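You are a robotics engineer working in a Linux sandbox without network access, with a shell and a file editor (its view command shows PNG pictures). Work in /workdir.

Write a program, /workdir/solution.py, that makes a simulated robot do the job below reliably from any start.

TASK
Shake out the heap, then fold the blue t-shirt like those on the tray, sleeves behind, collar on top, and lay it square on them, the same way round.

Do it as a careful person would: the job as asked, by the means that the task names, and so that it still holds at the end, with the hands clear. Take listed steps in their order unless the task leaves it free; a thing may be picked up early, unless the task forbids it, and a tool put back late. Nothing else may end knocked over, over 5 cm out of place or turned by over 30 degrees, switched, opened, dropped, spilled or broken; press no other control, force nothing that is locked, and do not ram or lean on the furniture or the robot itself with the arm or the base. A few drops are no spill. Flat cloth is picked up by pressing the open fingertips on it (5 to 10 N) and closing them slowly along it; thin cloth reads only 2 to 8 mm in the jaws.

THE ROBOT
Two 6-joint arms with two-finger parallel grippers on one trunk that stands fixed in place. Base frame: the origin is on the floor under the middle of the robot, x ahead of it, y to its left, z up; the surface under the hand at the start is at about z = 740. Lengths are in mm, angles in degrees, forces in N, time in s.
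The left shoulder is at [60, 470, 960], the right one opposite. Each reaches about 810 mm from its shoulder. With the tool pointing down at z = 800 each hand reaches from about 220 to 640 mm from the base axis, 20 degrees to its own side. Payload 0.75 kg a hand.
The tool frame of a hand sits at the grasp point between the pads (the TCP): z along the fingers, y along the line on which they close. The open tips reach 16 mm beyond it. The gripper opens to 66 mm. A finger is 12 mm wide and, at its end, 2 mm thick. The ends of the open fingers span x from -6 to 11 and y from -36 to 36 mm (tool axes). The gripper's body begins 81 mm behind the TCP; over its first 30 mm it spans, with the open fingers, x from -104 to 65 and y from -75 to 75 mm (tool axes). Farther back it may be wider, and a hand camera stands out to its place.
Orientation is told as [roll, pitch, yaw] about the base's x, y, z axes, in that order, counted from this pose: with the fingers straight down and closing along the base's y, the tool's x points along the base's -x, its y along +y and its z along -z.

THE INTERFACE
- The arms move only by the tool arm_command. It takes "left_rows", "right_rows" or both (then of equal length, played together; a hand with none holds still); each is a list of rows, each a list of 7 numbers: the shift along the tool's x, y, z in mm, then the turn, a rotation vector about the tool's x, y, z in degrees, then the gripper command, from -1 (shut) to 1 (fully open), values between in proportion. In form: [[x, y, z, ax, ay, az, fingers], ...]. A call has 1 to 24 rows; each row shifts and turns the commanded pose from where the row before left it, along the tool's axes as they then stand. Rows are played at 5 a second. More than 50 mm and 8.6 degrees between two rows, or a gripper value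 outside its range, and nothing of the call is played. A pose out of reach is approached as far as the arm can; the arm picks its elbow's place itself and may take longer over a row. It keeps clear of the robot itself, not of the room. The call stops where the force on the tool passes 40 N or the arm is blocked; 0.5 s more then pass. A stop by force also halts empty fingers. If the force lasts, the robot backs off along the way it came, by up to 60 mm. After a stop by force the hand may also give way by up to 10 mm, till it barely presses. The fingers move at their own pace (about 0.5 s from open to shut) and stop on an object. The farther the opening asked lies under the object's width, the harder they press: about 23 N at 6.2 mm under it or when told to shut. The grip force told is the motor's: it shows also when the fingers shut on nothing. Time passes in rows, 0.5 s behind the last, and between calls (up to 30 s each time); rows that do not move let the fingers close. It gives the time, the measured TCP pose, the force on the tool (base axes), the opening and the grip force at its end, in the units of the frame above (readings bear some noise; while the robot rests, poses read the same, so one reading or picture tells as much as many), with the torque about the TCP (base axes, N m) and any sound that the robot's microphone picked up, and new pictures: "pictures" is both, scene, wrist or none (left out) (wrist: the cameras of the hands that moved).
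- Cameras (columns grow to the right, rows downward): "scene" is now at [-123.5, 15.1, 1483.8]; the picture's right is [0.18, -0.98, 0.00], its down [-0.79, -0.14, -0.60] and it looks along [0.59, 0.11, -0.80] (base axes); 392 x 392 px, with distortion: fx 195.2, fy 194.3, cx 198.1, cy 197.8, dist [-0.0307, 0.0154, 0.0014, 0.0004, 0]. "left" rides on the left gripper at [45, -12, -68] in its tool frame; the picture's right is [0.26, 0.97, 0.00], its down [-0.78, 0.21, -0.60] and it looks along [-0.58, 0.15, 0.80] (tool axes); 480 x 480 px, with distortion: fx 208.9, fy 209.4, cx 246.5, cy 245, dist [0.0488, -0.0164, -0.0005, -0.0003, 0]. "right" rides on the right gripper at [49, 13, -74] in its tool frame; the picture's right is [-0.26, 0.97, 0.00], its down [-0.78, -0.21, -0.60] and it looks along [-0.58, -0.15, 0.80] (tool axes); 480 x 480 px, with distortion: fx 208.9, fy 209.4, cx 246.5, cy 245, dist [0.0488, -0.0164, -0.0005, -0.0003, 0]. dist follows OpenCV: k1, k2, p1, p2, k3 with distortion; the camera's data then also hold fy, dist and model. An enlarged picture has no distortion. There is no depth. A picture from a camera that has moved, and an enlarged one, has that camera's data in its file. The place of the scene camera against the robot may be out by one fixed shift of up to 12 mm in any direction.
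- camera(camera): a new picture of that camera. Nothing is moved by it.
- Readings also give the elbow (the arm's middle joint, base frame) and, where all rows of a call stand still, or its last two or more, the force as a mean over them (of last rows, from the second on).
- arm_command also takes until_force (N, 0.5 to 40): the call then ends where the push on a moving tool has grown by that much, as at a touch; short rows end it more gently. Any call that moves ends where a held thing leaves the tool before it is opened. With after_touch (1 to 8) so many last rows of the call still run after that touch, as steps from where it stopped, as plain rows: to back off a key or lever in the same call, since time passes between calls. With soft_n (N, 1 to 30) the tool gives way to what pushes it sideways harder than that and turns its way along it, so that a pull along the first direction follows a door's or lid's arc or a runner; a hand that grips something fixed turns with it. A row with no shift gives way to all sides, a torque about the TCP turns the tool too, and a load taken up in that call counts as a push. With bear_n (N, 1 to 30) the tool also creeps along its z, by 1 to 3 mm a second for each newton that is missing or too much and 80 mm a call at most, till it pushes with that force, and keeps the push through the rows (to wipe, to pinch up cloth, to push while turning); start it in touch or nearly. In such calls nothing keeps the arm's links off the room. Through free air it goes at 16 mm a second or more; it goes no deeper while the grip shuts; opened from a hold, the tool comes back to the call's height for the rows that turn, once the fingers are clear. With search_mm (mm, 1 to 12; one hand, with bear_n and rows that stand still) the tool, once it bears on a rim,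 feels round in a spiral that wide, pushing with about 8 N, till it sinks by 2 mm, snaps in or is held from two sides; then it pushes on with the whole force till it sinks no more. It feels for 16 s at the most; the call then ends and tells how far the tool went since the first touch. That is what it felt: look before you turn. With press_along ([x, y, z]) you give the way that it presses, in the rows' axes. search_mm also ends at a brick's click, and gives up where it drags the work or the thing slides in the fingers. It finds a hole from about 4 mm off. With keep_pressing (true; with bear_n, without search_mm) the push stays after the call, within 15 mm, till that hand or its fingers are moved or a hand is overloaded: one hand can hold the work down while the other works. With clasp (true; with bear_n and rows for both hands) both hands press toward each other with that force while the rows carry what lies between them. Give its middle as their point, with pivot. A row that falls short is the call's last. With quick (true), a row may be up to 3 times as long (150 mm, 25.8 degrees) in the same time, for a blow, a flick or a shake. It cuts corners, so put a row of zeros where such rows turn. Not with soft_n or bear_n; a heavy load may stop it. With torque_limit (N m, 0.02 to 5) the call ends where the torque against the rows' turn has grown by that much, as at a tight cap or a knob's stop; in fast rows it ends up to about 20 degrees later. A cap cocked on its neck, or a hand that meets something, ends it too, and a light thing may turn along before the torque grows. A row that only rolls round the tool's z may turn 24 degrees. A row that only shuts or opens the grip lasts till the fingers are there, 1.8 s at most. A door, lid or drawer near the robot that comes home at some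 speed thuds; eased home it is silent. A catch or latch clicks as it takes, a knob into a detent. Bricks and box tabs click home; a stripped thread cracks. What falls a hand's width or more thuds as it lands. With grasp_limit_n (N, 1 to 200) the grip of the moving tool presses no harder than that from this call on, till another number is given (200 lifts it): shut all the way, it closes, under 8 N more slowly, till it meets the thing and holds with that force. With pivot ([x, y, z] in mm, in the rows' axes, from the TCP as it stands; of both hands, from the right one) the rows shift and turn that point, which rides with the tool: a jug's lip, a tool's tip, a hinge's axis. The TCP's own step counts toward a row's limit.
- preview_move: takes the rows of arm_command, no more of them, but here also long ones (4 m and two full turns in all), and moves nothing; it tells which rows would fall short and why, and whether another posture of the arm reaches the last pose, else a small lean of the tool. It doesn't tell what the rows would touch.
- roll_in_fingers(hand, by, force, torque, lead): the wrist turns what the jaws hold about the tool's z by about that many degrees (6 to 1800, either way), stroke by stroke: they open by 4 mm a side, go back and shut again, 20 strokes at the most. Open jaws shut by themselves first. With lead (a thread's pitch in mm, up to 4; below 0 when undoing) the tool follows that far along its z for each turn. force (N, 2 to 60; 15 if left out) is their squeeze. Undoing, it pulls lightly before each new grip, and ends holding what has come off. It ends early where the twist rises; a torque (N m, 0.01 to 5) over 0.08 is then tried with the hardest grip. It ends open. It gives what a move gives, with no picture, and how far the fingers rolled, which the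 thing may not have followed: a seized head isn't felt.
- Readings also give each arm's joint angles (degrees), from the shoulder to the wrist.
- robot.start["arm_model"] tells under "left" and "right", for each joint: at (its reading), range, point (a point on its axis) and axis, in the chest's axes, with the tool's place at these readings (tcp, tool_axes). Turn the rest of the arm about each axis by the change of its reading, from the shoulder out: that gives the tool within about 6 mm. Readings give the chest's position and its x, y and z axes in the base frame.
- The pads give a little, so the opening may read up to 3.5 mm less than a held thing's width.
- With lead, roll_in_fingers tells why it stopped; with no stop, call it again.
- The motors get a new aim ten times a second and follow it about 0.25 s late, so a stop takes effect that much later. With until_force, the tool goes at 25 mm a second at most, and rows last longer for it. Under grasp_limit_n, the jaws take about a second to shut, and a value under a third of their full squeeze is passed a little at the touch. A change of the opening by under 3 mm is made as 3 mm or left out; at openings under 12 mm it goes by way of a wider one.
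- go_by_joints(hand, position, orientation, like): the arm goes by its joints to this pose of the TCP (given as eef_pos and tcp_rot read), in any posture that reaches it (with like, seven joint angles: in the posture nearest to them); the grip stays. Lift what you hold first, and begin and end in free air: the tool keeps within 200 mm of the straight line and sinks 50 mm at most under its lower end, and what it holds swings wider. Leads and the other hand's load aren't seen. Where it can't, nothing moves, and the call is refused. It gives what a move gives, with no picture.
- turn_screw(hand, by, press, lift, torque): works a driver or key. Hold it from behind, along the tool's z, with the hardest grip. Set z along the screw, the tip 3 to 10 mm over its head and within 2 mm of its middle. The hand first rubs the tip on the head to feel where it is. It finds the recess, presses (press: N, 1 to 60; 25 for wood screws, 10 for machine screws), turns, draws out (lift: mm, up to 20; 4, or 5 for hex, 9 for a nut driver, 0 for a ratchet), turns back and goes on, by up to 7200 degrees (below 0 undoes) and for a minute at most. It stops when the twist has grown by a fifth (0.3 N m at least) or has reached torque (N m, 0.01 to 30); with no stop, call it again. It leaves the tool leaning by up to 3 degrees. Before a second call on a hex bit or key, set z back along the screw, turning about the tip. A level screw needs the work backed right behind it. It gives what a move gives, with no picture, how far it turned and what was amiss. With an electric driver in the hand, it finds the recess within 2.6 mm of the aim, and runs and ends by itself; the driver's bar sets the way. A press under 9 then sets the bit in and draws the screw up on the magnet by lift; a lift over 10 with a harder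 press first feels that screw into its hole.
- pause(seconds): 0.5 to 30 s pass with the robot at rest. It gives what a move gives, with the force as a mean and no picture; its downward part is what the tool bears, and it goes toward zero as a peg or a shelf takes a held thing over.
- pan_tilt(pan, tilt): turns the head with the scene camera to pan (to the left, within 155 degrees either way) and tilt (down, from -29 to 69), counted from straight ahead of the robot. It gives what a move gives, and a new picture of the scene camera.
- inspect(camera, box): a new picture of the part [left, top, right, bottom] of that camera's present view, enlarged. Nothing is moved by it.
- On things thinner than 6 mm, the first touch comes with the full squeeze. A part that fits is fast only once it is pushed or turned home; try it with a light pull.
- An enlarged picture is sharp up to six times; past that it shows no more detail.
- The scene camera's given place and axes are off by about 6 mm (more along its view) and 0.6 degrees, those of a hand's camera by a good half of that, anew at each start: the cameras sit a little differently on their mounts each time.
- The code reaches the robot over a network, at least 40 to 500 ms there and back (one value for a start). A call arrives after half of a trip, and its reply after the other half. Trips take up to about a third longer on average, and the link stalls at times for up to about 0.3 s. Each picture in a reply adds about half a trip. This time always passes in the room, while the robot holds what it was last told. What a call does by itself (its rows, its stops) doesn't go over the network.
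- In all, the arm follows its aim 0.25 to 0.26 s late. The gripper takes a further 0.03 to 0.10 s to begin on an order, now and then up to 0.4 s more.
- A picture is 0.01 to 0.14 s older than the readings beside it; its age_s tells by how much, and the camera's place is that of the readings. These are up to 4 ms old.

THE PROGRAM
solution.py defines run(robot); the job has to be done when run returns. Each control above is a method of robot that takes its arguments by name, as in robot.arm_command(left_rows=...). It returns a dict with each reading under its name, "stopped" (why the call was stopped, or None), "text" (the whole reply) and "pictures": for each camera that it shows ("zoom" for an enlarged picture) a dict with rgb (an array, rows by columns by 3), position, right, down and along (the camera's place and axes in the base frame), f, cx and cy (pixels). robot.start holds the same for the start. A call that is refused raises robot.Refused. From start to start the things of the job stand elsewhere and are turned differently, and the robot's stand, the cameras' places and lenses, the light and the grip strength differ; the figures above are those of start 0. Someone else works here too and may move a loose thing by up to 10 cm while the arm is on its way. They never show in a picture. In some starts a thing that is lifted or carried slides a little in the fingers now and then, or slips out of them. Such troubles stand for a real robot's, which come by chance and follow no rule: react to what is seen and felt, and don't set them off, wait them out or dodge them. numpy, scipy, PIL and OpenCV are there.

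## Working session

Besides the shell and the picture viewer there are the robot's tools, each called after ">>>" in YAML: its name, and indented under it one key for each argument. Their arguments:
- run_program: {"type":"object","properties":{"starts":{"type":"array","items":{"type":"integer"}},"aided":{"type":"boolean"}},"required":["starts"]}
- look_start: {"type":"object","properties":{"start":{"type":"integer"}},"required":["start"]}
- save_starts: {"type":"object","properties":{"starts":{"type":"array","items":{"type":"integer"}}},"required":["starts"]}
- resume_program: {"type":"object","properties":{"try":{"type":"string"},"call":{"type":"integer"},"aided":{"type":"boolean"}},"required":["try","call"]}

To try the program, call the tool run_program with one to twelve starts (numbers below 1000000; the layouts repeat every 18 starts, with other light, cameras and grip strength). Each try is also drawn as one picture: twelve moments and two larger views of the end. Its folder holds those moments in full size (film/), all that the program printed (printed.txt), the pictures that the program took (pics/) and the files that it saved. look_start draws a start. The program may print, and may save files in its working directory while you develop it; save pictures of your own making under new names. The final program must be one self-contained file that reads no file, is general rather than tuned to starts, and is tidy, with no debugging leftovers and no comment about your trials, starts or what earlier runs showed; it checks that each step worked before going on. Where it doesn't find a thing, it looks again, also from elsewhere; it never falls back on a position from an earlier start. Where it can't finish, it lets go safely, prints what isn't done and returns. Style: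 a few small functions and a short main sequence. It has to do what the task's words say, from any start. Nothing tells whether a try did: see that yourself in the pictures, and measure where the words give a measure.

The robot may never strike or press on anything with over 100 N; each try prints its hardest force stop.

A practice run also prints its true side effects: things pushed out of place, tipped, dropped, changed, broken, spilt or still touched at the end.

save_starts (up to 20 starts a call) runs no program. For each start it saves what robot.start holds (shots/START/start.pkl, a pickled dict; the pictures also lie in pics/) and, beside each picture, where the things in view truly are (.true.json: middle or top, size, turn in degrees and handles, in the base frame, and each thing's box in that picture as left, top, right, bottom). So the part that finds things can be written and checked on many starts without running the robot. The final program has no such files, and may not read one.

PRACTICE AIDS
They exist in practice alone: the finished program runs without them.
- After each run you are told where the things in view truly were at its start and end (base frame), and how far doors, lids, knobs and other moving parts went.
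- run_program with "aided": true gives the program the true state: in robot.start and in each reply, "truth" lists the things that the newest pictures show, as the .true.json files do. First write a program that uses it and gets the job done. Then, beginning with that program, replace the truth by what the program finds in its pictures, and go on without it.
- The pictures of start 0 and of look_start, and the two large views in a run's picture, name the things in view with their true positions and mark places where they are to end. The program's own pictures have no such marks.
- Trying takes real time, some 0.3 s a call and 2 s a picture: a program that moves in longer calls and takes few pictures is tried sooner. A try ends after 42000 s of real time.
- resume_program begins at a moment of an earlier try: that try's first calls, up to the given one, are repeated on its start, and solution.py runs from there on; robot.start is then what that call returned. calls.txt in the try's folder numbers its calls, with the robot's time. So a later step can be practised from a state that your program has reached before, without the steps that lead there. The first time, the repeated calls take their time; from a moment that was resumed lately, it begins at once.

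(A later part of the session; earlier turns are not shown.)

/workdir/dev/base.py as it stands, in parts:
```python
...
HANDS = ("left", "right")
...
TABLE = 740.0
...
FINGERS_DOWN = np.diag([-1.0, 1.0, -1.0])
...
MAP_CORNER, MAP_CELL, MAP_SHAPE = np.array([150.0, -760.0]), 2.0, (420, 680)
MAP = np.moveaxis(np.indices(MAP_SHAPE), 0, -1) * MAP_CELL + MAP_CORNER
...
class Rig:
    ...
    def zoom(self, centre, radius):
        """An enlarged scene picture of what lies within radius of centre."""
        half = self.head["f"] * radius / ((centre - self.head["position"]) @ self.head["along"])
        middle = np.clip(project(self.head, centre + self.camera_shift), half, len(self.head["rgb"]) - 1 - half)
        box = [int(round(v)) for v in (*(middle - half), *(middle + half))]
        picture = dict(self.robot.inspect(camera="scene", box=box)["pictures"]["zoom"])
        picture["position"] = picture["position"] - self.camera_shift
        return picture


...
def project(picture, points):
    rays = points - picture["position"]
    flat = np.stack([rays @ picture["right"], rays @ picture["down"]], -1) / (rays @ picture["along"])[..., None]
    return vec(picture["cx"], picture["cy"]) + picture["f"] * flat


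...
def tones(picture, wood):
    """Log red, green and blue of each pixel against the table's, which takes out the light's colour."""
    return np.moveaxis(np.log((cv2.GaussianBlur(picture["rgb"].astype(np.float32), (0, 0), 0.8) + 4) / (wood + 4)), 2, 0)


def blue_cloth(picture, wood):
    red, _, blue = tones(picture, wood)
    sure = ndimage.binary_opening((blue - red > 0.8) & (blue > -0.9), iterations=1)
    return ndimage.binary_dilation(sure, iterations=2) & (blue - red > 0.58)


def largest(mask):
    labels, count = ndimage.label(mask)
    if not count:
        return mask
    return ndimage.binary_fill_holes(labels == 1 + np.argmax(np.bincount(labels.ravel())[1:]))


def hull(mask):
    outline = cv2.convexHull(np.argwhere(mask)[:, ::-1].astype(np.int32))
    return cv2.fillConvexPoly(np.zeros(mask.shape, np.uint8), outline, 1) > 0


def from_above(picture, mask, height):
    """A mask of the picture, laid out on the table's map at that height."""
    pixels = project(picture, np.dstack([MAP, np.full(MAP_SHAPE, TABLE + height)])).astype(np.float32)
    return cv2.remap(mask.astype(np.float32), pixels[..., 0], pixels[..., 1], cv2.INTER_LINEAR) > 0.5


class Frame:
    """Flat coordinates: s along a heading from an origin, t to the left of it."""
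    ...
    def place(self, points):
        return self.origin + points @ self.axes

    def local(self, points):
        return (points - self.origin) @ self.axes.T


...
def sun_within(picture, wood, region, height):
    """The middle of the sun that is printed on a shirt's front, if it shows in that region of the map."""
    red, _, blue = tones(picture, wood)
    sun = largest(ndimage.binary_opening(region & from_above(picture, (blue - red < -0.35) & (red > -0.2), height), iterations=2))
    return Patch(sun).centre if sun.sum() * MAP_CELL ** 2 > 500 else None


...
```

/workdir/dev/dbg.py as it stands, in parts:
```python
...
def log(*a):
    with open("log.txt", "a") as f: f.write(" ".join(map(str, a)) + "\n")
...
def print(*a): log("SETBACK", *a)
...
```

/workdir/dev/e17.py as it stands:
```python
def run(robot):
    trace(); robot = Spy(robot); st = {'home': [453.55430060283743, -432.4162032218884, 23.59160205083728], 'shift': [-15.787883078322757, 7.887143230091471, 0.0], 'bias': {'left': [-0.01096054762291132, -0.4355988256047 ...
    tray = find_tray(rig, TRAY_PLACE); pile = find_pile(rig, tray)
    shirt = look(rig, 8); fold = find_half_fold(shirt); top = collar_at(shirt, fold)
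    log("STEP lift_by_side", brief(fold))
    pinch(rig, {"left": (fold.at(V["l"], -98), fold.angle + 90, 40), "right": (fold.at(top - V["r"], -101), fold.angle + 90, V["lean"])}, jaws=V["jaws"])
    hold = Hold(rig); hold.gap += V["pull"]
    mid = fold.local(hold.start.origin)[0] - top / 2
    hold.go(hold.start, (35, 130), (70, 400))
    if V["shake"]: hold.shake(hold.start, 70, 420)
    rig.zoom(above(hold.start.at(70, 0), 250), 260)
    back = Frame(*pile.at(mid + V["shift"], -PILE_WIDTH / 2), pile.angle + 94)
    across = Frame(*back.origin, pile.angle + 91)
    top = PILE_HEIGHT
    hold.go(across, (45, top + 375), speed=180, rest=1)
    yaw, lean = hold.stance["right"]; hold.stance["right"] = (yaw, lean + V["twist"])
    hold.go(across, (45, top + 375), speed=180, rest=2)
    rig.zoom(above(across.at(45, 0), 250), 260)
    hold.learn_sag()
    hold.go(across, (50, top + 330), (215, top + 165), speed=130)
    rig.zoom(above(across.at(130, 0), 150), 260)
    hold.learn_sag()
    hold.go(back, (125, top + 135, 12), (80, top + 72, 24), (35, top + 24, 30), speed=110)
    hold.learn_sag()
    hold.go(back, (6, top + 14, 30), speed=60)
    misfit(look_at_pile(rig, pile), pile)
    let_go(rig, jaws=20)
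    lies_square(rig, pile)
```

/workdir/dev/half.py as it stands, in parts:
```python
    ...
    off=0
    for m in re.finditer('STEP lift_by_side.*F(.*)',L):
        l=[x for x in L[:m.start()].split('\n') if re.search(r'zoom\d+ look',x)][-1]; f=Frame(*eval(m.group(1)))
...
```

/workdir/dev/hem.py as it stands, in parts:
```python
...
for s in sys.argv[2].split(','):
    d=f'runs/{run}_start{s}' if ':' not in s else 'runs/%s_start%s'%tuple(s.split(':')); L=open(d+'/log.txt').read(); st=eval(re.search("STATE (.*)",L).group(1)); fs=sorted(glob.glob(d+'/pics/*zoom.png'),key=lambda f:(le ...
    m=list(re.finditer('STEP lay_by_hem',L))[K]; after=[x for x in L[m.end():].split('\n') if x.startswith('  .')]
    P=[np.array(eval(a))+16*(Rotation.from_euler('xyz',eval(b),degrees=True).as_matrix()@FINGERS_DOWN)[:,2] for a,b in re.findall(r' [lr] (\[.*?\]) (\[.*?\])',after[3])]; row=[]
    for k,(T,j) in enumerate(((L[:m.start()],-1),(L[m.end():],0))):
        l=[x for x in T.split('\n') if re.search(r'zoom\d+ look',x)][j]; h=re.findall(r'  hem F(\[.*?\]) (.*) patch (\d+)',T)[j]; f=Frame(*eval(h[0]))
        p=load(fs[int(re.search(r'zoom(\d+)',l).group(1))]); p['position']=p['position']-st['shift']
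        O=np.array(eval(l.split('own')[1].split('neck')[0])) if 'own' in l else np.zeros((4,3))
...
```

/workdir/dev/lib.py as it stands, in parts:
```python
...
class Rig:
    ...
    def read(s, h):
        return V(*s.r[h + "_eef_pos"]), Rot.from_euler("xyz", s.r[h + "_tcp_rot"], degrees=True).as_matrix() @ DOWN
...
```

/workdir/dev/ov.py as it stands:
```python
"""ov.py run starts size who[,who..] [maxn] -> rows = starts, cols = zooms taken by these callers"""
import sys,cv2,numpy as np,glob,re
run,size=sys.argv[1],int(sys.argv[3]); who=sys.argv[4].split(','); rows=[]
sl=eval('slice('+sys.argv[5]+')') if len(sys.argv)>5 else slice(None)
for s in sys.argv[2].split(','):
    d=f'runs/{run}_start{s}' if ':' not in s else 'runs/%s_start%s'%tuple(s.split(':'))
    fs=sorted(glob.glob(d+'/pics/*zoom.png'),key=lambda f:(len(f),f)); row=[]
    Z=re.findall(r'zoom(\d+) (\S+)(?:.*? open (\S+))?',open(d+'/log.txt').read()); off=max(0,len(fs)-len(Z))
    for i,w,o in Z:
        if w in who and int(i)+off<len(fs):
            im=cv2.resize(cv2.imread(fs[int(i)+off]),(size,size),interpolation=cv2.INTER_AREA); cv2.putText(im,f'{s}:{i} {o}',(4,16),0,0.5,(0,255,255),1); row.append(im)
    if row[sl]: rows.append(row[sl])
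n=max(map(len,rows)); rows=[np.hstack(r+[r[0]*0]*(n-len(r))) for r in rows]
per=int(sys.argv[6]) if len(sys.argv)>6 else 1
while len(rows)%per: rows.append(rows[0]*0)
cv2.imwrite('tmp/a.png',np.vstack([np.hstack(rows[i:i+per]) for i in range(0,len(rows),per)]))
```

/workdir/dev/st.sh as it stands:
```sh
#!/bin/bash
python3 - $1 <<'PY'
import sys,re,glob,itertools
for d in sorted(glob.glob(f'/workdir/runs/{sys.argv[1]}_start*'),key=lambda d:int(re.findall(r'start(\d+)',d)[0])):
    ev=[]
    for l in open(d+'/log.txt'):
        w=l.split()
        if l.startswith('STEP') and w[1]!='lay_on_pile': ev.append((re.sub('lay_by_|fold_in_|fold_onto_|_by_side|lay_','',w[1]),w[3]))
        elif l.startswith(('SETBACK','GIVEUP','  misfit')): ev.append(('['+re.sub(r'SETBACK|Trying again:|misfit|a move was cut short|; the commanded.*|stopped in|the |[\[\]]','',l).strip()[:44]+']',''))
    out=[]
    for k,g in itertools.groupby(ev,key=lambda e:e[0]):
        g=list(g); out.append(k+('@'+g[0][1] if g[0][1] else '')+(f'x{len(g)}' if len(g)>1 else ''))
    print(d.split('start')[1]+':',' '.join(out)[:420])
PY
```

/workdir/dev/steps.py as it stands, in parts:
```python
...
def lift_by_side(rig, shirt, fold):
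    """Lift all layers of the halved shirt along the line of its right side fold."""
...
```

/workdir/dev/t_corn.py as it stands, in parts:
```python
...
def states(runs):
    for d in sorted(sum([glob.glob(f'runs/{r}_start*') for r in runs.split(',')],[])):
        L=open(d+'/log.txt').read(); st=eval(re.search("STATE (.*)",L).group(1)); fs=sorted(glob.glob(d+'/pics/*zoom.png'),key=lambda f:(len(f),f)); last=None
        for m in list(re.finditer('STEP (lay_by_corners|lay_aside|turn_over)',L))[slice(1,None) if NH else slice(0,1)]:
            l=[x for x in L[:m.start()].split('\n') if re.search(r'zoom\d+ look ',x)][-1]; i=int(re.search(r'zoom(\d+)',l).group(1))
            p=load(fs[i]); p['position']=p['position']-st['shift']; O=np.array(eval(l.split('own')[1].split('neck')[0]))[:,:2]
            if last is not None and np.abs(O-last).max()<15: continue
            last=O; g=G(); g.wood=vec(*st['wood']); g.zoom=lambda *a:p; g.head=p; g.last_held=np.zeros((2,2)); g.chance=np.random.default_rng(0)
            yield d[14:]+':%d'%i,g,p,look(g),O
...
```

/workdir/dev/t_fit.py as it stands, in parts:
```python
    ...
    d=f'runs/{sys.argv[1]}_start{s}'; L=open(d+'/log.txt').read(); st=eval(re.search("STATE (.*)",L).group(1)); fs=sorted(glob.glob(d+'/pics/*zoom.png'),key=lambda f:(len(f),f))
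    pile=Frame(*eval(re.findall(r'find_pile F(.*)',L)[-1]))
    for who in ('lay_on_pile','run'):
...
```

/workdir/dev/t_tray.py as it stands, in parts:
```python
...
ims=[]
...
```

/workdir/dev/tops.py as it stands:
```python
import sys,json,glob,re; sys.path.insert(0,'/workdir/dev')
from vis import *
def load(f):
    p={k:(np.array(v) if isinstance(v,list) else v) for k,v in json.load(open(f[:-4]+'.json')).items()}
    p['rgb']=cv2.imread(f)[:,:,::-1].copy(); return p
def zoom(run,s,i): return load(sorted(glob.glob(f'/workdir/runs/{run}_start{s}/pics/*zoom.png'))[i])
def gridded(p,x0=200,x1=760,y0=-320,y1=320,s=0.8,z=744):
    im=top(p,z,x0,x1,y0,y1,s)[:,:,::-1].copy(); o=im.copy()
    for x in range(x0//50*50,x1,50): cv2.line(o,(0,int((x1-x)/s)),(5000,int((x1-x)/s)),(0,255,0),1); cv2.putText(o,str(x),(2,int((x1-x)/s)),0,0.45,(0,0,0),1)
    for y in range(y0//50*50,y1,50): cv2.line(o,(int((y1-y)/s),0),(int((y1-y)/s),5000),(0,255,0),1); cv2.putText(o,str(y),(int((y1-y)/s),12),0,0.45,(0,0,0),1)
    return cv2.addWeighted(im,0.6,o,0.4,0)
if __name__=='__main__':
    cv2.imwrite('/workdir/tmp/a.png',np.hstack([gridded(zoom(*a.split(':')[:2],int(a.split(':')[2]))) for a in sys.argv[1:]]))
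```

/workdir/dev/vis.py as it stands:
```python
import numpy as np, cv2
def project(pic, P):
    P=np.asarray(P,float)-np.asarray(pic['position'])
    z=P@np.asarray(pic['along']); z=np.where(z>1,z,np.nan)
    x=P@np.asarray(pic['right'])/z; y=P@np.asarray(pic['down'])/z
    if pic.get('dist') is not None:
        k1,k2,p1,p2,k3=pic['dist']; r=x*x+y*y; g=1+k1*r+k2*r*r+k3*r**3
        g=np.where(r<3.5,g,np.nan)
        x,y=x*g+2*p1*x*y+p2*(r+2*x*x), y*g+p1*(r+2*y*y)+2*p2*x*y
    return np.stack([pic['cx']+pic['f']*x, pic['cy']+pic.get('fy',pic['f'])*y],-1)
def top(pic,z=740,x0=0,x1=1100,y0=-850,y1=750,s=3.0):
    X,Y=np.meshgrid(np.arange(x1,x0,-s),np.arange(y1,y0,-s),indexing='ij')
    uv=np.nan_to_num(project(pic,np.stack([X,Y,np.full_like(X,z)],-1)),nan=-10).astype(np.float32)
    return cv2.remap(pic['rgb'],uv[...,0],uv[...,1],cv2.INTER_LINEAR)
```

>>> run_program:
  starts: [18,21,23,24,26,28,35,19,22,27,31,32]

```text
start 18: the program ran to its end; ended at 407 s after 261 calls; force stops 0; side effects: none; picture: runs/027_start18/film.png
truly, at the start (base frame, mm): blue t-shirt middle [459.0, 52.0, 774.0], its own corners (two of the hem, then the upper outer ends) [[384.0, 78.0, 741.0], [453.0, 58.0, 741.0], [461.0, -58.0, 741.0], [441.0, 144.0, 741.0]], the middle of its top edge [529.0, -6.0, 748.0], 20% lying open
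truly, at the end (base frame, mm): blue t-shirt middle [291.0, -465.0, 798.0], its own corners (two of the hem, then the upper outer ends) [[343.0, -460.0, 788.0], [396.0, -528.0, 788.0], [314.0, -467.0, 803.0], [280.0, -476.0, 787.0]], the middle of its top edge [408.0, -485.0, 789.0], 31% lying open; folded white t-shirt middle [304.0, -467.0, 776.0], turned -101.0 degrees; folded yellow t-shirt middle [314.0, -470.0, 755.0], turned -104.0 degrees; linen tray middle [310.0, -463.0, 746.0], turned -102.0 degrees

start 21: the program ran to its end; ended at 179 s after 109 calls; force stops 0; side effects: none; picture: runs/027_start21/film.png
truly, at the start (base frame, mm): blue t-shirt middle [464.0, 125.0, 774.0], its own corners (two of the hem, then the upper outer ends) [[386.0, 106.0, 741.0], [455.0, 127.0, 741.0], [526.0, 35.0, 741.0], [398.0, 192.0, 741.0]], the middle of its top edge [554.0, 115.0, 748.0], 20% lying open; folded white t-shirt middle [441.0, -440.0, 776.0], turned -65.0 degrees; folded yellow t-shirt middle [448.0, -433.0, 755.0], turned -68.0 degrees; linen tray middle [443.0, -434.0, 746.0], turned -67.0 degrees
truly, at the end (base frame, mm): blue t-shirt middle [417.0, -434.0, 799.0], its own corners (two of the hem, then the upper outer ends) [[479.0, -410.0, 788.0], [515.0, -446.0, 788.0], [436.0, -412.0, 807.0], [409.0, -433.0, 794.0]], the middle of its top edge [531.0, -400.0, 788.0], 30% lying open; folded white t-shirt middle [426.0, -434.0, 776.0], turned -73.0 degrees; folded yellow t-shirt middle [435.0, -422.0, 755.0], turned -75.0 degrees; linen tray middle [429.0, -428.0, 746.0], turned -74.0 degrees

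start 23: the program ran to its end; ended at 220 s after 126 calls; force stops 0; side effects: none; picture: runs/027_start23/film.png
truly, at the start (base frame, mm): blue t-shirt middle [372.0, 30.0, 774.0], its own corners (two of the hem, then the upper outer ends) [[293.0, 18.0, 741.0], [364.0, 33.0, 741.0], [427.0, -65.0, 741.0], [313.0, 103.0, 741.0]], the middle of its top edge [461.0, 13.0, 748.0], 20% lying open; folded white t-shirt middle [395.0, -456.0, 776.0], turned -77.0 degrees; folded yellow t-shirt middle [406.0, -443.0, 755.0], turned -80.0 degrees; linen tray middle [399.0, -450.0, 746.0], turned -79.0 degrees
truly, at the end (base frame, mm): blue t-shirt middle [395.0, -456.0, 799.0], its own corners (two of the hem, then the upper outer ends) [[471.0, -417.0, 788.0], [502.0, -485.0, 793.0], [419.0, -418.0, 797.0], [391.0, -471.0, 793.0]], the middle of its top edge [509.0, -429.0, 791.0], 30% lying open; folded white t-shirt middle [395.0, -452.0, 776.0], turned -81.0 degrees; folded yellow t-shirt middle [407.0, -443.0, 755.0], turned -83.0 degrees; linen tray middle [401.0, -447.0, 746.0], turned -82.0 degrees

start 24: the program ran to its end; ended at 243 s after 144 calls; force stops 0; side effects: none; picture: runs/027_start24/film.png
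truly, at the start (base frame, mm): blue t-shirt middle [496.0, 59.0, 774.0], its own corners (two of the hem, then the upper outer ends) [[418.0, 42.0, 741.0], [487.0, 61.0, 741.0], [555.0, -33.0, 741.0], [433.0, 128.0, 741.0]], the middle of its top edge [586.0, 46.0, 748.0], 20% lying open; folded white t-shirt middle [500.0, -411.0, 776.0], turned -78.0 degrees; folded yellow t-shirt middle [510.0, -399.0, 755.0], turned -81.0 degrees
truly, at the end (base frame, mm): blue t-shirt middle [473.0, -406.0, 797.0], its own corners (two of the hem, then the upper outer ends) [[544.0, -356.0, 788.0], [570.0, -422.0, 788.0], [478.0, -379.0, 800.0], [493.0, -409.0, 787.0]], the middle of its top edge [592.0, -392.0, 788.0], 32% lying open; folded white t-shirt middle [494.0, -409.0, 776.0], turned -80.0 degrees; folded yellow t-shirt middle [504.0, -397.0, 755.0], turned -82.0 degrees; linen tray middle [498.0, -404.0, 746.0], turned -81.0 degrees

start 26: the program ran to its end; ended at 185 s after 132 calls; force stops 0; side effects: none; picture: runs/027_start26/film.png
truly, at the start (base frame, mm): blue t-shirt middle [412.0, 107.0, 774.0], its own corners (two of the hem, then the upper outer ends) [[345.0, 62.0, 741.0], [403.0, 106.0, 741.0], [501.0, 42.0, 741.0], [327.0, 148.0, 741.0]], the middle of its top edge [500.0, 128.0, 748.0], 20% lying open; folded white t-shirt middle [360.0, -421.0, 776.0], turned -86.0 degrees; folded yellow t-shirt middle [370.0, -419.0, 755.0], turned -89.0 degrees; linen tray middle [365.0, -416.0, 746.0], turned -88.0 degrees
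truly, at the end (base frame, mm): blue t-shirt middle [360.0, -403.0, 797.0], its own corners (two of the hem, then the upper outer ends) [[437.0, -365.0, 788.0], [464.0, -469.0, 791.0], [385.0, -366.0, 794.0], [360.0, -395.0, 792.0]], the middle of its top edge [474.0, -413.0, 790.0], 31% lying open; folded white t-shirt middle [362.0, -408.0, 776.0], turned -91.0 degrees; folded yellow t-shirt middle [372.0, -411.0, 755.0], turned -94.0 degrees; linen tray middle [366.0, -403.0, 746.0], turned -93.0 degrees

start 28: the program ran to its end; ended at 185 s after 128 calls; force stops 0; side effects: none; picture: runs/027_start28/film.png
truly, at the start (base frame, mm): blue t-shirt middle [455.0, 83.0, 774.0], its own corners (two of the hem, then the upper outer ends) [[379.0, 60.0, 741.0], [447.0, 85.0, 741.0], [523.0, -3.0, 741.0], [386.0, 146.0, 741.0]], the middle of its top edge [546.0, 79.0, 748.0], 20% lying open
truly, at the end (base frame, mm): blue t-shirt middle [441.0, -457.0, 798.0], its own corners (two of the hem, then the upper outer ends) [[523.0, -441.0, 788.0], [537.0, -506.0, 788.0], [472.0, -422.0, 801.0], [447.0, -461.0, 791.0]], the middle of its top edge [549.0, -487.0, 794.0], 30% lying open; folded white t-shirt middle [459.0, -459.0, 776.0], turned -98.0 degrees; folded yellow t-shirt middle [469.0, -460.0, 755.0], turned -100.0 degrees; linen tray middle [465.0, -456.0, 746.0], turned -99.0 degrees

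start 35: the program ran to its end; ended at 561 s after 352 calls; force stops 0; side effects: none; picture: runs/027_start35/film.png
truly, at the start (base frame, mm): blue t-shirt middle [518.0, 25.0, 774.0], its own corners (two of the hem, then the upper outer ends) [[439.0, 12.0, 741.0], [510.0, 28.0, 741.0], [573.0, -70.0, 741.0], [459.0, 97.0, 741.0]], the middle of its top edge [607.0, 8.0, 748.0], 20% lying open; folded white t-shirt middle [544.0, -417.0, 776.0], turned -97.0 degrees
truly, at the end (base frame, mm): blue t-shirt middle [529.0, -420.0, 798.0], its own corners (two of the hem, then the upper outer ends) [[595.0, -413.0, 788.0], [609.0, -506.0, 788.0], [545.0, -382.0, 799.0], [550.0, -420.0, 793.0]], the middle of its top edge [638.0, -465.0, 788.0], 31% lying open; folded white t-shirt middle [534.0, -423.0, 776.0], turned -101.0 degrees; folded yellow t-shirt middle [543.0, -421.0, 755.0], turned -103.0 degrees; linen tray middle [542.0, -414.0, 746.0], turned -102.0 degrees

start 19: the program ran to its end; ended at 182 s after 108 calls; force stops 0; side effects: none; picture: runs/027_start19/film.png
truly, at the start (base frame, mm): blue t-shirt middle [443.0, -81.0, 774.0], its own corners (two of the hem, then the upper outer ends) [[365.0, -66.0, 741.0], [436.0, -76.0, 741.0], [462.0, -190.0, 741.0], [412.0, 7.0, 741.0]], the middle of its top edge [521.0, -128.0, 748.0], 20% lying open
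truly, at the end (base frame, mm): blue t-shirt middle [438.0, -551.0, 799.0], its own corners (two of the hem, then the upper outer ends) [[504.0, -502.0, 788.0], [514.0, -562.0, 793.0], [471.0, -499.0, 797.0], [442.0, -555.0, 787.0]], the middle of its top edge [550.0, -511.0, 788.0], 30% lying open; folded white t-shirt middle [445.0, -539.0, 776.0], turned -71.0 degrees; folded yellow t-shirt middle [453.0, -533.0, 755.0], turned -74.0 degrees; linen tray middle [450.0, -533.0, 746.0], turned -72.0 degrees

start 22: the program ran to its end; ended at 222 s after 134 calls; force stops 0; side effects: none; picture: runs/027_start22/film.png
truly, at the start (base frame, mm): blue t-shirt middle [392.0, 70.0, 774.0], its own corners (two of the hem, then the upper outer ends) [[314.0, 86.0, 741.0], [385.0, 75.0, 741.0], [409.0, -39.0, 741.0], [363.0, 159.0, 741.0]], the middle of its top edge [469.0, 21.0, 748.0], 20% lying open; folded white t-shirt middle [459.0, -394.0, 776.0], turned -86.0 degrees; folded yellow t-shirt middle [469.0, -392.0, 755.0], turned -88.0 degrees; linen tray middle [464.0, -389.0, 746.0], turned -87.0 degrees
truly, at the end (base frame, mm): blue t-shirt middle [438.0, -406.0, 800.0], its own corners (two of the hem, then the upper outer ends) [[521.0, -355.0, 788.0], [510.0, -436.0, 797.0], [454.0, -381.0, 800.0], [445.0, -417.0, 793.0]], the middle of its top edge [550.0, -388.0, 791.0], 30% lying open; folded white t-shirt middle [441.0, -407.0, 776.0], turned -85.0 degrees; folded yellow t-shirt middle [450.0, -404.0, 755.0], turned -88.0 degrees; linen tray middle [446.0, -401.0, 746.0], turned -86.0 degrees

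start 27: the program ran to its end; ended at 181 s after 111 calls; force stops 0; side effects: none; picture: runs/027_start27/film.png
truly, at the start (base frame, mm): blue t-shirt middle [386.0, -59.0, 774.0], its own corners (two of the hem, then the upper outer ends) [[306.0, -57.0, 741.0], [378.0, -55.0, 741.0], [422.0, -163.0, 741.0], [341.0, 23.0, 741.0]], the middle of its top edge [470.0, -92.0, 748.0], 20% lying open
truly, at the end (base frame, mm): blue t-shirt middle [337.0, -539.0, 799.0], its own corners (two of the hem, then the upper outer ends) [[405.0, -488.0, 788.0], [437.0, -532.0, 788.0], [352.0, -495.0, 801.0], [335.0, -543.0, 788.0]], the middle of its top edge [439.0, -486.0, 791.0], 30% lying open; folded white t-shirt middle [343.0, -531.0, 776.0], turned -69.0 degrees; folded yellow t-shirt middle [351.0, -521.0, 755.0], turned -72.0 degrees; linen tray middle [346.0, -525.0, 746.0], turned -71.0 degrees

start 31: the program ran to its end; ended at 174 s after 108 calls; force stops 0; side effects: none; picture: runs/027_start31/film.png
truly, at the start (base frame, mm): blue t-shirt middle [383.0, 5.0, 774.0], its own corners (two of the hem, then the upper outer ends) [[305.0, -15.0, 741.0], [374.0, 7.0, 741.0], [447.0, -84.0, 741.0], [316.0, 71.0, 741.0]], the middle of its top edge [473.0, -3.0, 748.0], 20% lying open; folded white t-shirt middle [401.0, -447.0, 776.0], turned -107.0 degrees
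truly, at the end (base frame, mm): blue t-shirt middle [401.0, -441.0, 797.0], its own corners (two of the hem, then the upper outer ends) [[486.0, -433.0, 788.0], [460.0, -508.0, 791.0], [427.0, -422.0, 798.0], [413.0, -436.0, 793.0]], the middle of its top edge [508.0, -488.0, 790.0], 32% lying open; folded white t-shirt middle [408.0, -445.0, 776.0], turned -108.0 degrees; folded yellow t-shirt middle [417.0, -441.0, 755.0], turned -111.0 degrees; linen tray middle [414.0, -443.0, 746.0], turned -109.0 degrees

start 32: the program ran to its end; ended at 177 s after 129 calls; force stops 0; side effects: none; picture: runs/027_start32/film.png
truly, at the start (base frame, mm): blue t-shirt middle [406.0, 88.0, 774.0], its own corners (two of the hem, then the upper outer ends) [[326.0, 77.0, 741.0], [397.0, 91.0, 741.0], [458.0, -8.0, 741.0], [348.0, 162.0, 741.0]], the middle of its top edge [494.0, 69.0, 748.0], 20% lying open; folded white t-shirt middle [355.0, -390.0, 776.0], turned -73.0 degrees; folded yellow t-shirt middle [364.0, -377.0, 755.0], turned -75.0 degrees; linen tray middle [358.0, -384.0, 746.0], turned -74.0 degrees
truly, at the end (base frame, mm): blue t-shirt middle [335.0, -402.0, 797.0], its own corners (two of the hem, then the upper outer ends) [[411.0, -324.0, 788.0], [432.0, -408.0, 796.0], [333.0, -368.0, 799.0], [335.0, -388.0, 797.0]], the middle of its top edge [446.0, -375.0, 791.0], 31% lying open; folded white t-shirt middle [337.0, -399.0, 776.0], turned -70.0 degrees; folded yellow t-shirt middle [346.0, -388.0, 755.0], turned -72.0 degrees; linen tray middle [341.0, -392.0, 746.0], turned -71.0 degrees
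```

```bash
cd /workdir; bash dev/st.sh 027; rm -f tmp/a.png; python3 dev/ov.py 027 18,19,21,22,23,24,26,27,28,31,32,35 320 look_at_pile -1,None 6
```

```text
18: corners@7 hem@26 half@39 pile@52 lift@90 [16,-19,-7,-4,-2,-5,-9] [16,-19,-7,-3,0,-4,-8] take_off@107 corners@140x2 hem@172 half@185 pile@198 lift@218 [32,-25,-6,-3,-3,-3,-4] [12,-4,-4,-1,-1,-1,-4] [12,1,-4,0,-1,-1,-4]
19: corners@7 hem@28 half@41 pile@54 lift@74 [-3,-1,-14,-12,-14,-15,-16] [-2,-1,-14,-10,-14,-15,-16]
21: corners@7 hem@27 half@40 pile@53 lift@73 [0,10,1,-1,-1,-4,-6] [1,4,1,-1,-1,-2,-5]
22: corners@7 hem@29 half@42 pile@55 lift@94 [0,11,-4,1,5,8,8] [0,14,-3,1,5,7,8]
23: corners@7 hem@28 half@41 pile@54 lift@76 [-3,8,4,-3,3,1,1] [-2,10,2,-3,3,1,2]
24: corners@7 hem@29 half@42 pile@55 lift@94 [10,-3,1,3,4,5,4] [10,-4,1,4,4,5,4]
26: corners@7 hem@28 half@41 pile@54 lift@76 [0,12,4,5,8,9,6] [1,12,3,4,8,9,7] [( row 3 (right hand): held thing left tool]
27: corners@7 hem@27 half@40 pile@53 lift@75 [-1,8,-13,-11,-9,-7,-5] [0,2,-12,-10,-8,-7,-5]
28: corners@7 hem@29 half@42 pile@55 lift@94 [5,-11,2,4,5,5,1] [6,-8,4,5,5,4,1]
31: corners@7 hem@28 half@41 pile@54 lift@74 [-3,8,0,3,5,6,5] [-1,2,0,3,4,5,4]
32: corners@7 hem@28 half@41 pile@54 lift@92 [0,11,0,2,5,7,6] [-2,11,2,2,5,9,6]
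35: corners@7 hem@26 half@39 pile@52 lift@89 [13,3,1,3,2,1,0] [t-shirt does not come to lie square on pile] corners@149x2 [( row 1 (right hand): held thing left tool] corners@183x3 hem@239 half@252 pile@265 lift@302 [-3,8,8,8,9,6,3] [-1,5,6,8,9,7,3]
```

View /workdir/tmp/a.png

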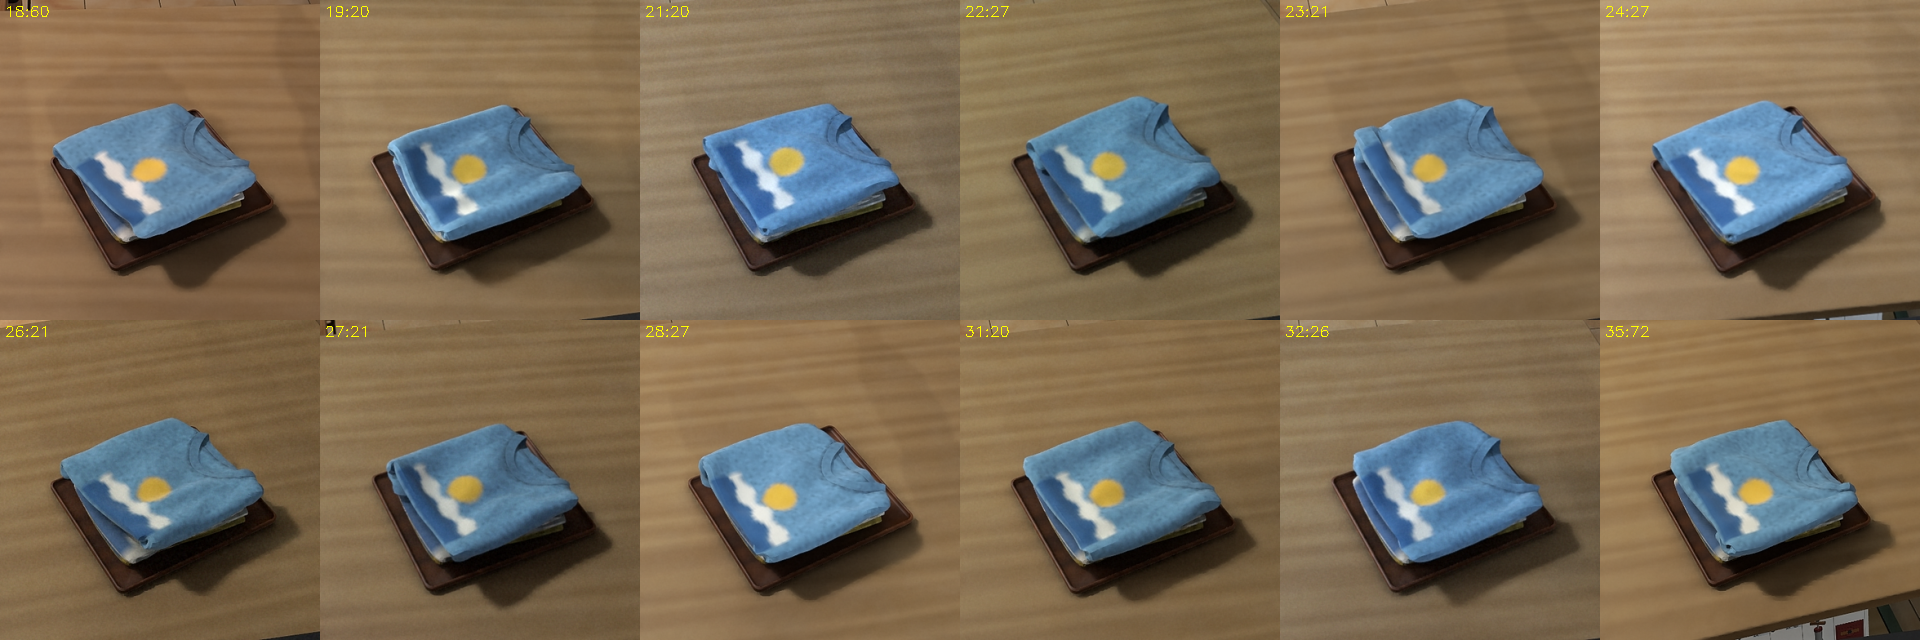

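```bash
cd /workdir && cp dev/base.py dev/base_027.py && cp dev/steps.py dev/steps_027.py
cat > dev/fin2.py <<'EOF'
"""fin2.py run starts [k]: top view of k-th look_at_pile in the program's pile frame (start may be s@k or run:s@k)"""
import sys; sys.path.insert(0,'/workdir/dev')
from base import *
from tops import load
import re,glob
run=sys.argv[1]; ims=[]
for s in sys.argv[2].split(','):
    k=int(s.split('@')[1]) if '@' in s else int(sys.argv[3]) if len(sys.argv)>3 else -1; name=s; s=s.split('@')[0]
    d=f'runs/{run}_start{s}' if ':' not in s else 'runs/%s_start%s'%tuple(s.split(':'))
    L=open(d+'/log.txt').read(); st=eval(re.search("STATE (.*)",L).group(1)); fs=sorted(glob.glob(d+'/pics/*zoom.png'),key=lambda f:(len(f),f))
    Z=[l for l in L.split('\n') if re.search(r'zoom\d+ ',l)]; off=max(0,len(fs)-len(Z)); Z=[l for l in Z if re.search(r'zoom\d+ look_at_pile',l)]
    if not -len(Z)<=k<len(Z): continue
    l=Z[k]; i=int(re.search(r'zoom(\d+)',l).group(1)); p=load(fs[i+off]); p['position']=p['position']-st['shift']
    f=Frame(*np.array(eval(re.findall(r'find_pile F(.*)',L[:L.index(l+'\n')])[-1]))+(0,0,float(sys.argv[4]) if len(sys.argv)>4 else 2))
    S,Tt=np.meshgrid(np.arange(165,-165,-1.),np.arange(150,-150,-1.),indexing='ij'); px=project(p,np.dstack([f.place(np.dstack([S,Tt])),S*0+799])).astype(np.float32)
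    im=cv2.remap(p['rgb'][:,:,::-1].copy(),px[...,0],px[...,1],cv2.INTER_LINEAR); cv2.rectangle(im,(150-94,165-114),(150+94,165+114),(0,0,255),1)
    cv2.putText(im,name,(4,16),0,0.6,(0,255,255),2); ims.append(im)
n=min(6,len(ims))
while len(ims)%n: ims.append(ims[0]*0)
cv2.imwrite('tmp/a.png',np.vstack([np.hstack(ims[i:i+n]) for i in range(0,len(ims),n)]))
EOF
rm -f tmp/a.png; python3 dev/fin2.py 027 18,19,21,22,23,24,26,27,28,31,32,35,18@0,18@1,18@2,35@0
```

```text
(no output)
```

View /workdir/tmp/a.png

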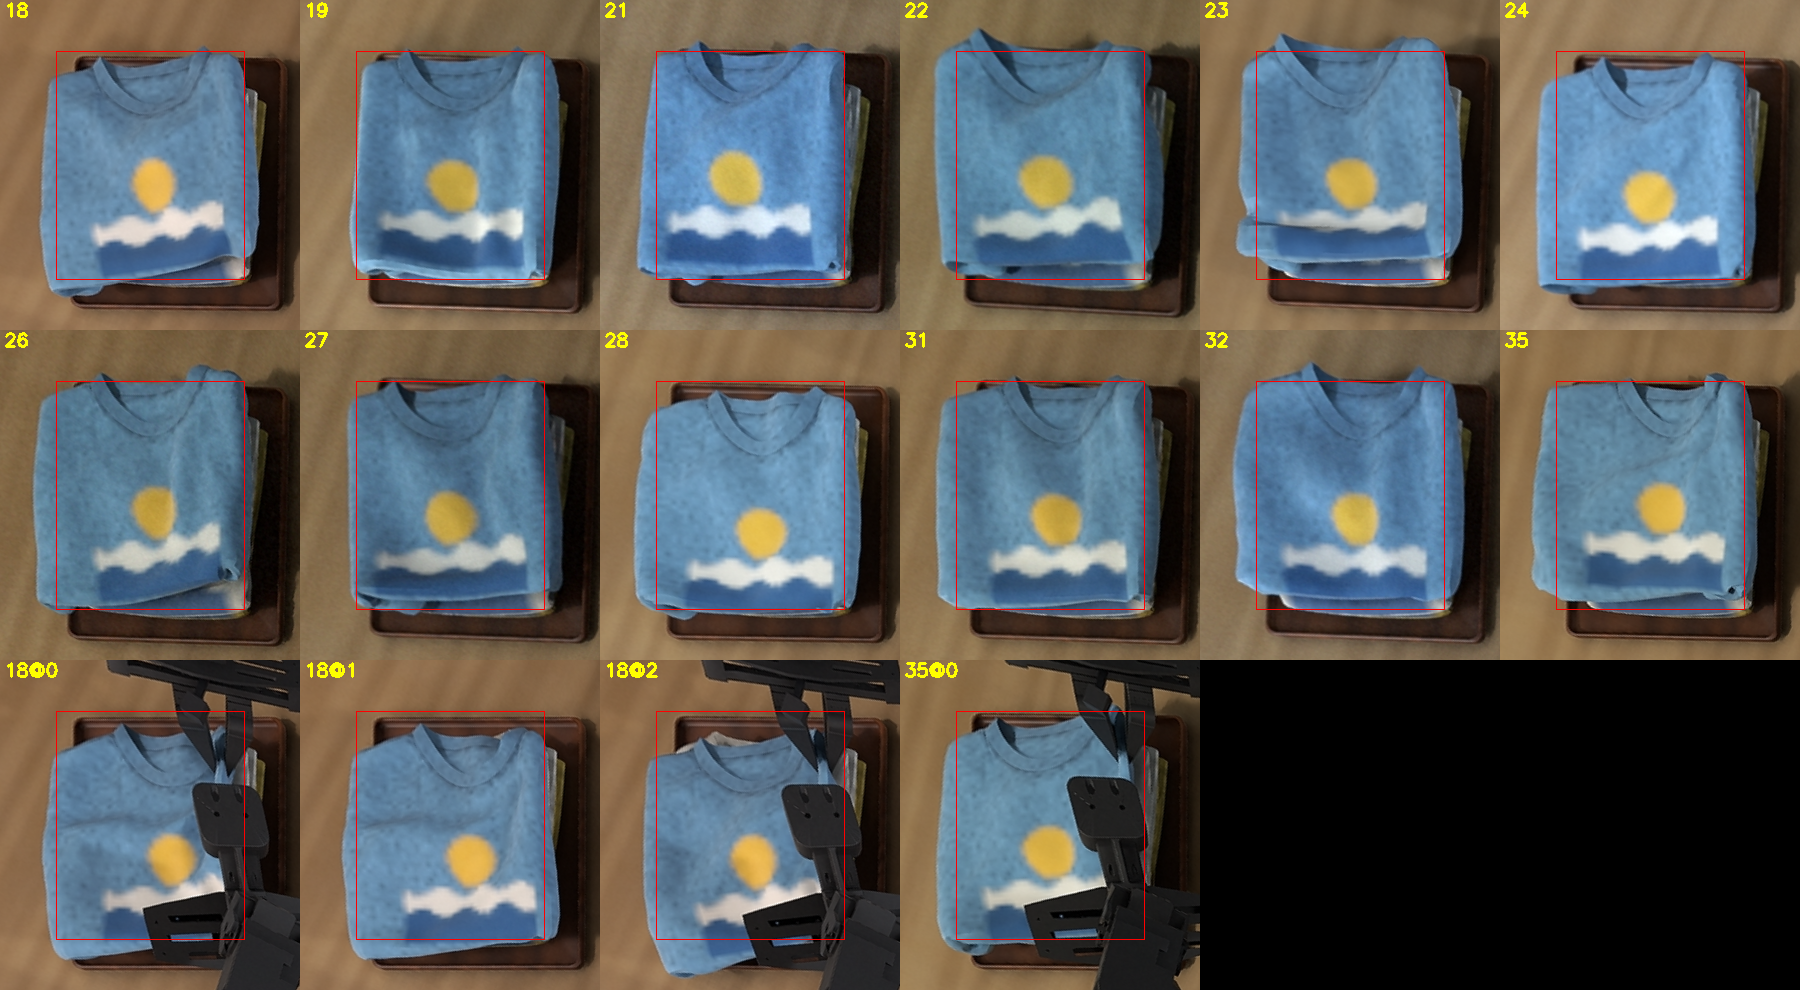

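```bash
cd /workdir && cat > dev/shear.py <<'EOF'
"""shear.py run:start,...  wave band slope when halved and on the pile, with pinch data"""
import sys; sys.path.insert(0,'/workdir/dev')
from base import *
from tops import load
import re,glob
def wave(p,wood,f,h):
    red,green,blue=tones(p,wood); mask=largest(from_above(p,blue_cloth(p,wood),h)); sun=sun_within(p,wood,hull(mask),h)
    if sun is None: return np.nan,np.zeros(2)
    loc=f.local(MAP)-f.local(sun); near=(loc[...,0]<-10)&(loc[...,0]>-72)&(np.abs(loc[...,1])<78)
    px=project(p,np.dstack([MAP,np.full(MAP_SHAPE,TABLE+h)])).astype(np.float32); R,B=(cv2.remap(c.astype(np.float32),px[...,0],px[...,1],cv2.INTER_LINEAR) for c in (red,blue))
    w=largest(near&(B-R>0.1)&(R>np.percentile(R[near&(B-R>0.1)],92)-0.2)); c=loc[w]
    return np.degrees(np.arctan(np.polyfit(-c[:,1],c[:,0],1)[0])),f.local(sun)
def tips(l): return np.array([np.array(eval(a))+16*(Rotation.from_euler('xyz',eval(b),degrees=True).as_matrix()@FINGERS_DOWN)[:,2] for a,b in re.findall(r' [lr] (\[.*?\]) (\[.*?\])',l)])
if __name__=='__main__':
  for d in sum([sorted(glob.glob(f'runs/{r}_start*'),key=lambda d:(len(d),d)) for r in sys.argv[1].split(',')],[]):
    L=open(d+'/log.txt').read(); st=eval(re.search("STATE (.*)",L).group(1)); fs=sorted(glob.glob(d+'/pics/*zoom.png'),key=lambda f:(len(f),f)); wood=np.array(st['wood']); bias=np.array([st['bias'][h] for h in HANDS])
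    def pic(l): p=load(fs[int(re.search(r'zoom(\d+)',l).group(1))]); p['position']=p['position']-st['shift']; return p
    for m in re.finditer('STEP lift_by_side.*F(.*)',L):
        f=Frame(*eval(m.group(1))); l=[x for x in L[:m.start()].split('\n') if re.search(r'zoom\d+ look',x)][-1]; rest=L[m.end():].split('STEP lift_by_side')[0]
        pile=Frame(*np.array(eval(re.findall(r'find_pile F(.*)',L[:m.start()])[-1]))+(0,0,2)); Z=re.findall(r'zoom\d+ look_at_pile',rest)
        if not Z: continue
        a,b=rest.split('STEP lay_on_pile')[:2]; A=[x for x in a.split('\n') if x.startswith('  .')]; B=[x for x in b.split('\n') if x.startswith('  .')]
        P=f.local((tips(A[3])+bias)[:,:2]); H=tips(B[0])+bias; E=pile.local((tips(B[3])+bias)[:,:2])
        w1,sun=wave(pic(Z[1] if rest.count('STEP lay_on')==1 and len(Z)>1 else Z[0]),wood,pile,62)
        print(d[5:].replace('_start',':'),'top',re.findall(r'  fold F.*?\] \S+ (\d+)',L[:m.start()])[-1],'wave %.0f > %.0f'%(wave(pic(l),wood,f,8)[0],w1),'sun',sun.round(),'pinch',P.round().ravel(),'z',tips(A[3])[:,2].round(),'o',re.findall(r'o=(\S+)',A[-1]),'n',len(A),'dz %.0f'%(H[1,2]-H[0,2]),'end',E.round().ravel(),'bias',(bias[1]-bias[0])[:2].round())
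EOF
python3 dev/shear.py 026,027 | sed "s/\. */ /g; s/  */ /g; s/'//g"; rm -f tmp/a.png; python3 dev/fin2.py 026 1,2,4,7,9,11,12,13,14,15,16
```

```text
026:1 top 220 wave 7 > 14 sun [-33 -1 ] pinch [ 21 -96 156 -102 ] z [746 750 ] o [7 0, 6 3] n 5 dz 3 end [-87 -83 58 -82 ] bias [1 4 ]
026:2 top 228 wave 0 > 2 sun [-28 7 ] pinch [ 16 -96 171 -99 ] z [742 742 ] o [5 0, 7 0] n 7 dz 10 end [-97 -85 68 -84 ] bias [5 0 ]
026:4 top 227 wave -1 > 3 sun [-29 -13 ] pinch [ 19 -99 165 -102 ] z [743 742 ] o [6 0, 6 3] n 5 dz 2 end [-93 -86 61 -84 ] bias [0 1 ]
026:7 top 227 wave 2 > -4 sun [-22 12 ] pinch [ 16 -98 171 -96 ] z [745 742 ] o [6 6, 6 6] n 5 dz 6 end [-99 -83 69 -84 ] bias [ 6 -9 ]
026:9 top 223 wave -2 > 1 sun [-22 -5 ] pinch [ 16 -100 168 -103 ] z [745 744 ] o [5 0, 7 8] n 5 dz 5 end [-92 -88 69 -83 ] bias [ 1 -9 ]
026:11 top 234 wave 0 > -2 sun [-18 -6 ] pinch [ 19 -95 179 -102 ] z [745 749 ] o [5 9, 6 9] n 7 dz 7 end [-96 -86 75 -82 ] bias [-2 -5 ]
026:12 top 229 wave 1 > 7 sun [-28 -9 ] pinch [ 17 -97 170 -103 ] z [745 748 ] o [4 8, 6 9] n 7 dz 7 end [-95 -86 71 -80 ] bias [-2 -3 ]
026:13 top 221 wave 4 > 3 sun [-31 5 ] pinch [ 18 -98 158 -104 ] z [744 740 ] o [6 7, 7 0] n 5 dz 3 end [-92 -85 57 -83 ] bias [2 7 ]
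026:14 top 220 wave -1 > 3 sun [-26 -6 ] pinch [ 20 -96 161 -99 ] z [746 744 ] o [6 8, 6 5] n 5 dz 7 end [-86 -87 64 -83 ] bias [-4 9 ]
026:15 top 225 wave 2 > 3 sun [-24 5 ] pinch [ 17 -100 165 -105 ] z [745 744 ] o [7 5, 7 5] n 5 dz 3 end [-92 -87 64 -83 ] bias [-0 -6 ]
026:16 top 227 wave 1 > 10 sun [-34 -4 ] pinch [ 15 -97 169 -101 ] z [742 743 ] o [4 6, 6 7] n 7 dz 1 end [-97 -86 67 -84 ] bias [ 4 -1 ]
027:18 top 228 wave -3 > 4 sun [-37 -23 ] pinch [ 15 -96 162 -92 ] z [744 749 ] o [6 1, 6 5] n 5 dz 8 end [-95 -87 61 -82 ] bias [-3 4 ]
027:18 top 227 wave -2 > 14 sun [-37 -5 ] pinch [ 18 -98 161 -105 ] z [744 749 ] o [6 5, 6 5] n 5 dz 9 end [-94 -85 65 -82 ] bias [-3 4 ]
027:19 top 233 wave 1 > 1 sun [-22 -6 ] pinch [ 17 -97 176 -98 ] z [745 750 ] o [5 1, 6 9] n 5 dz 6 end [-99 -86 73 -81 ] bias [-1 5 ]
027:21 top 232 wave 0 > 1 sun [-15 12 ] pinch [ 20 -98 173 -100 ] z [744 743 ] o [6 0, 6 5] n 5 dz 8 end [-95 -83 68 -82 ] bias [ 2 -7 ]
027:22 top 233 wave 1 > 7 sun [-18 2 ] pinch [ 18 -97 164 -103 ] z [742 742 ] o [3 7, 6 8] n 9 dz 5 end [-94 -87 58 -84 ] bias [ 3 -5 ]
027:23 top 229 wave 1 > 3 sun [-20 -4 ] pinch [ 17 -98 169 -101 ] z [744 742 ] o [6 1, 5 2] n 5 dz 2 end [-95 -88 63 -82 ] bias [1 5 ]
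027:24 top 231 wave -1 > 5 sun [-34 -1 ] pinch [ 18 -99 166 -99 ] z [743 743 ] o [6 3, 6 3] n 5 dz 3 end [-97 -85 61 -84 ] bias [-1 -4 ]
027:26 top 222 wave -2 > 13 sun [-18 -6 ] pinch [ 16 -97 158 -103 ] z [744 738 ] o [4 8, 6 9] n 5 dz 4 end [-92 -86 55 -84 ] bias [5 1 ]
027:27 top 233 wave 2 > 7 sun [-24 -2 ] pinch [ 17 -96 172 -103 ] z [744 743 ] o [6 2, 6 9] n 5 dz 9 end [-97 -84 70 -84 ] bias [-6 -8 ]
027:28 top 229 wave -1 > 1 sun [-39 -13 ] pinch [ 17 -95 161 -101 ] z [745 750 ] o [5 9, 5 5] n 5 dz 8 end [-95 -86 60 -81 ] bias [-6 -9 ]
027:31 top 227 wave -1 > 3 sun [-26 -8 ] pinch [ 18 -97 157 -102 ] z [744 741 ] o [7 0, 7 0] n 5 dz 7 end [-95 -86 51 -84 ] bias [2 2 ]
027:32 top 228 wave 0 > -1 sun [-25 -7 ] pinch [ 19 -97 158 -101 ] z [745 745 ] o [4 8, 6 4] n 5 dz 4 end [-92 -87 52 -85 ] bias [-4 -2 ]
027:35 top 226 wave 2 > 9 sun [-28 -1 ] pinch [ 19 -99 157 -103 ] z [743 739 ] o [7 0, 6 6] n 5 dz 9 end [-94 -84 53 -83 ] bias [-2 5 ]
027:35 top 226 wave -3 > -1 sun [-15 -14 ] pinch [ 14 -96 159 -101 ] z [744 740 ] o [6 1, 6 6] n 5 dz 4 end [-98 -85 56 -85 ] bias [-2 5 ]
```

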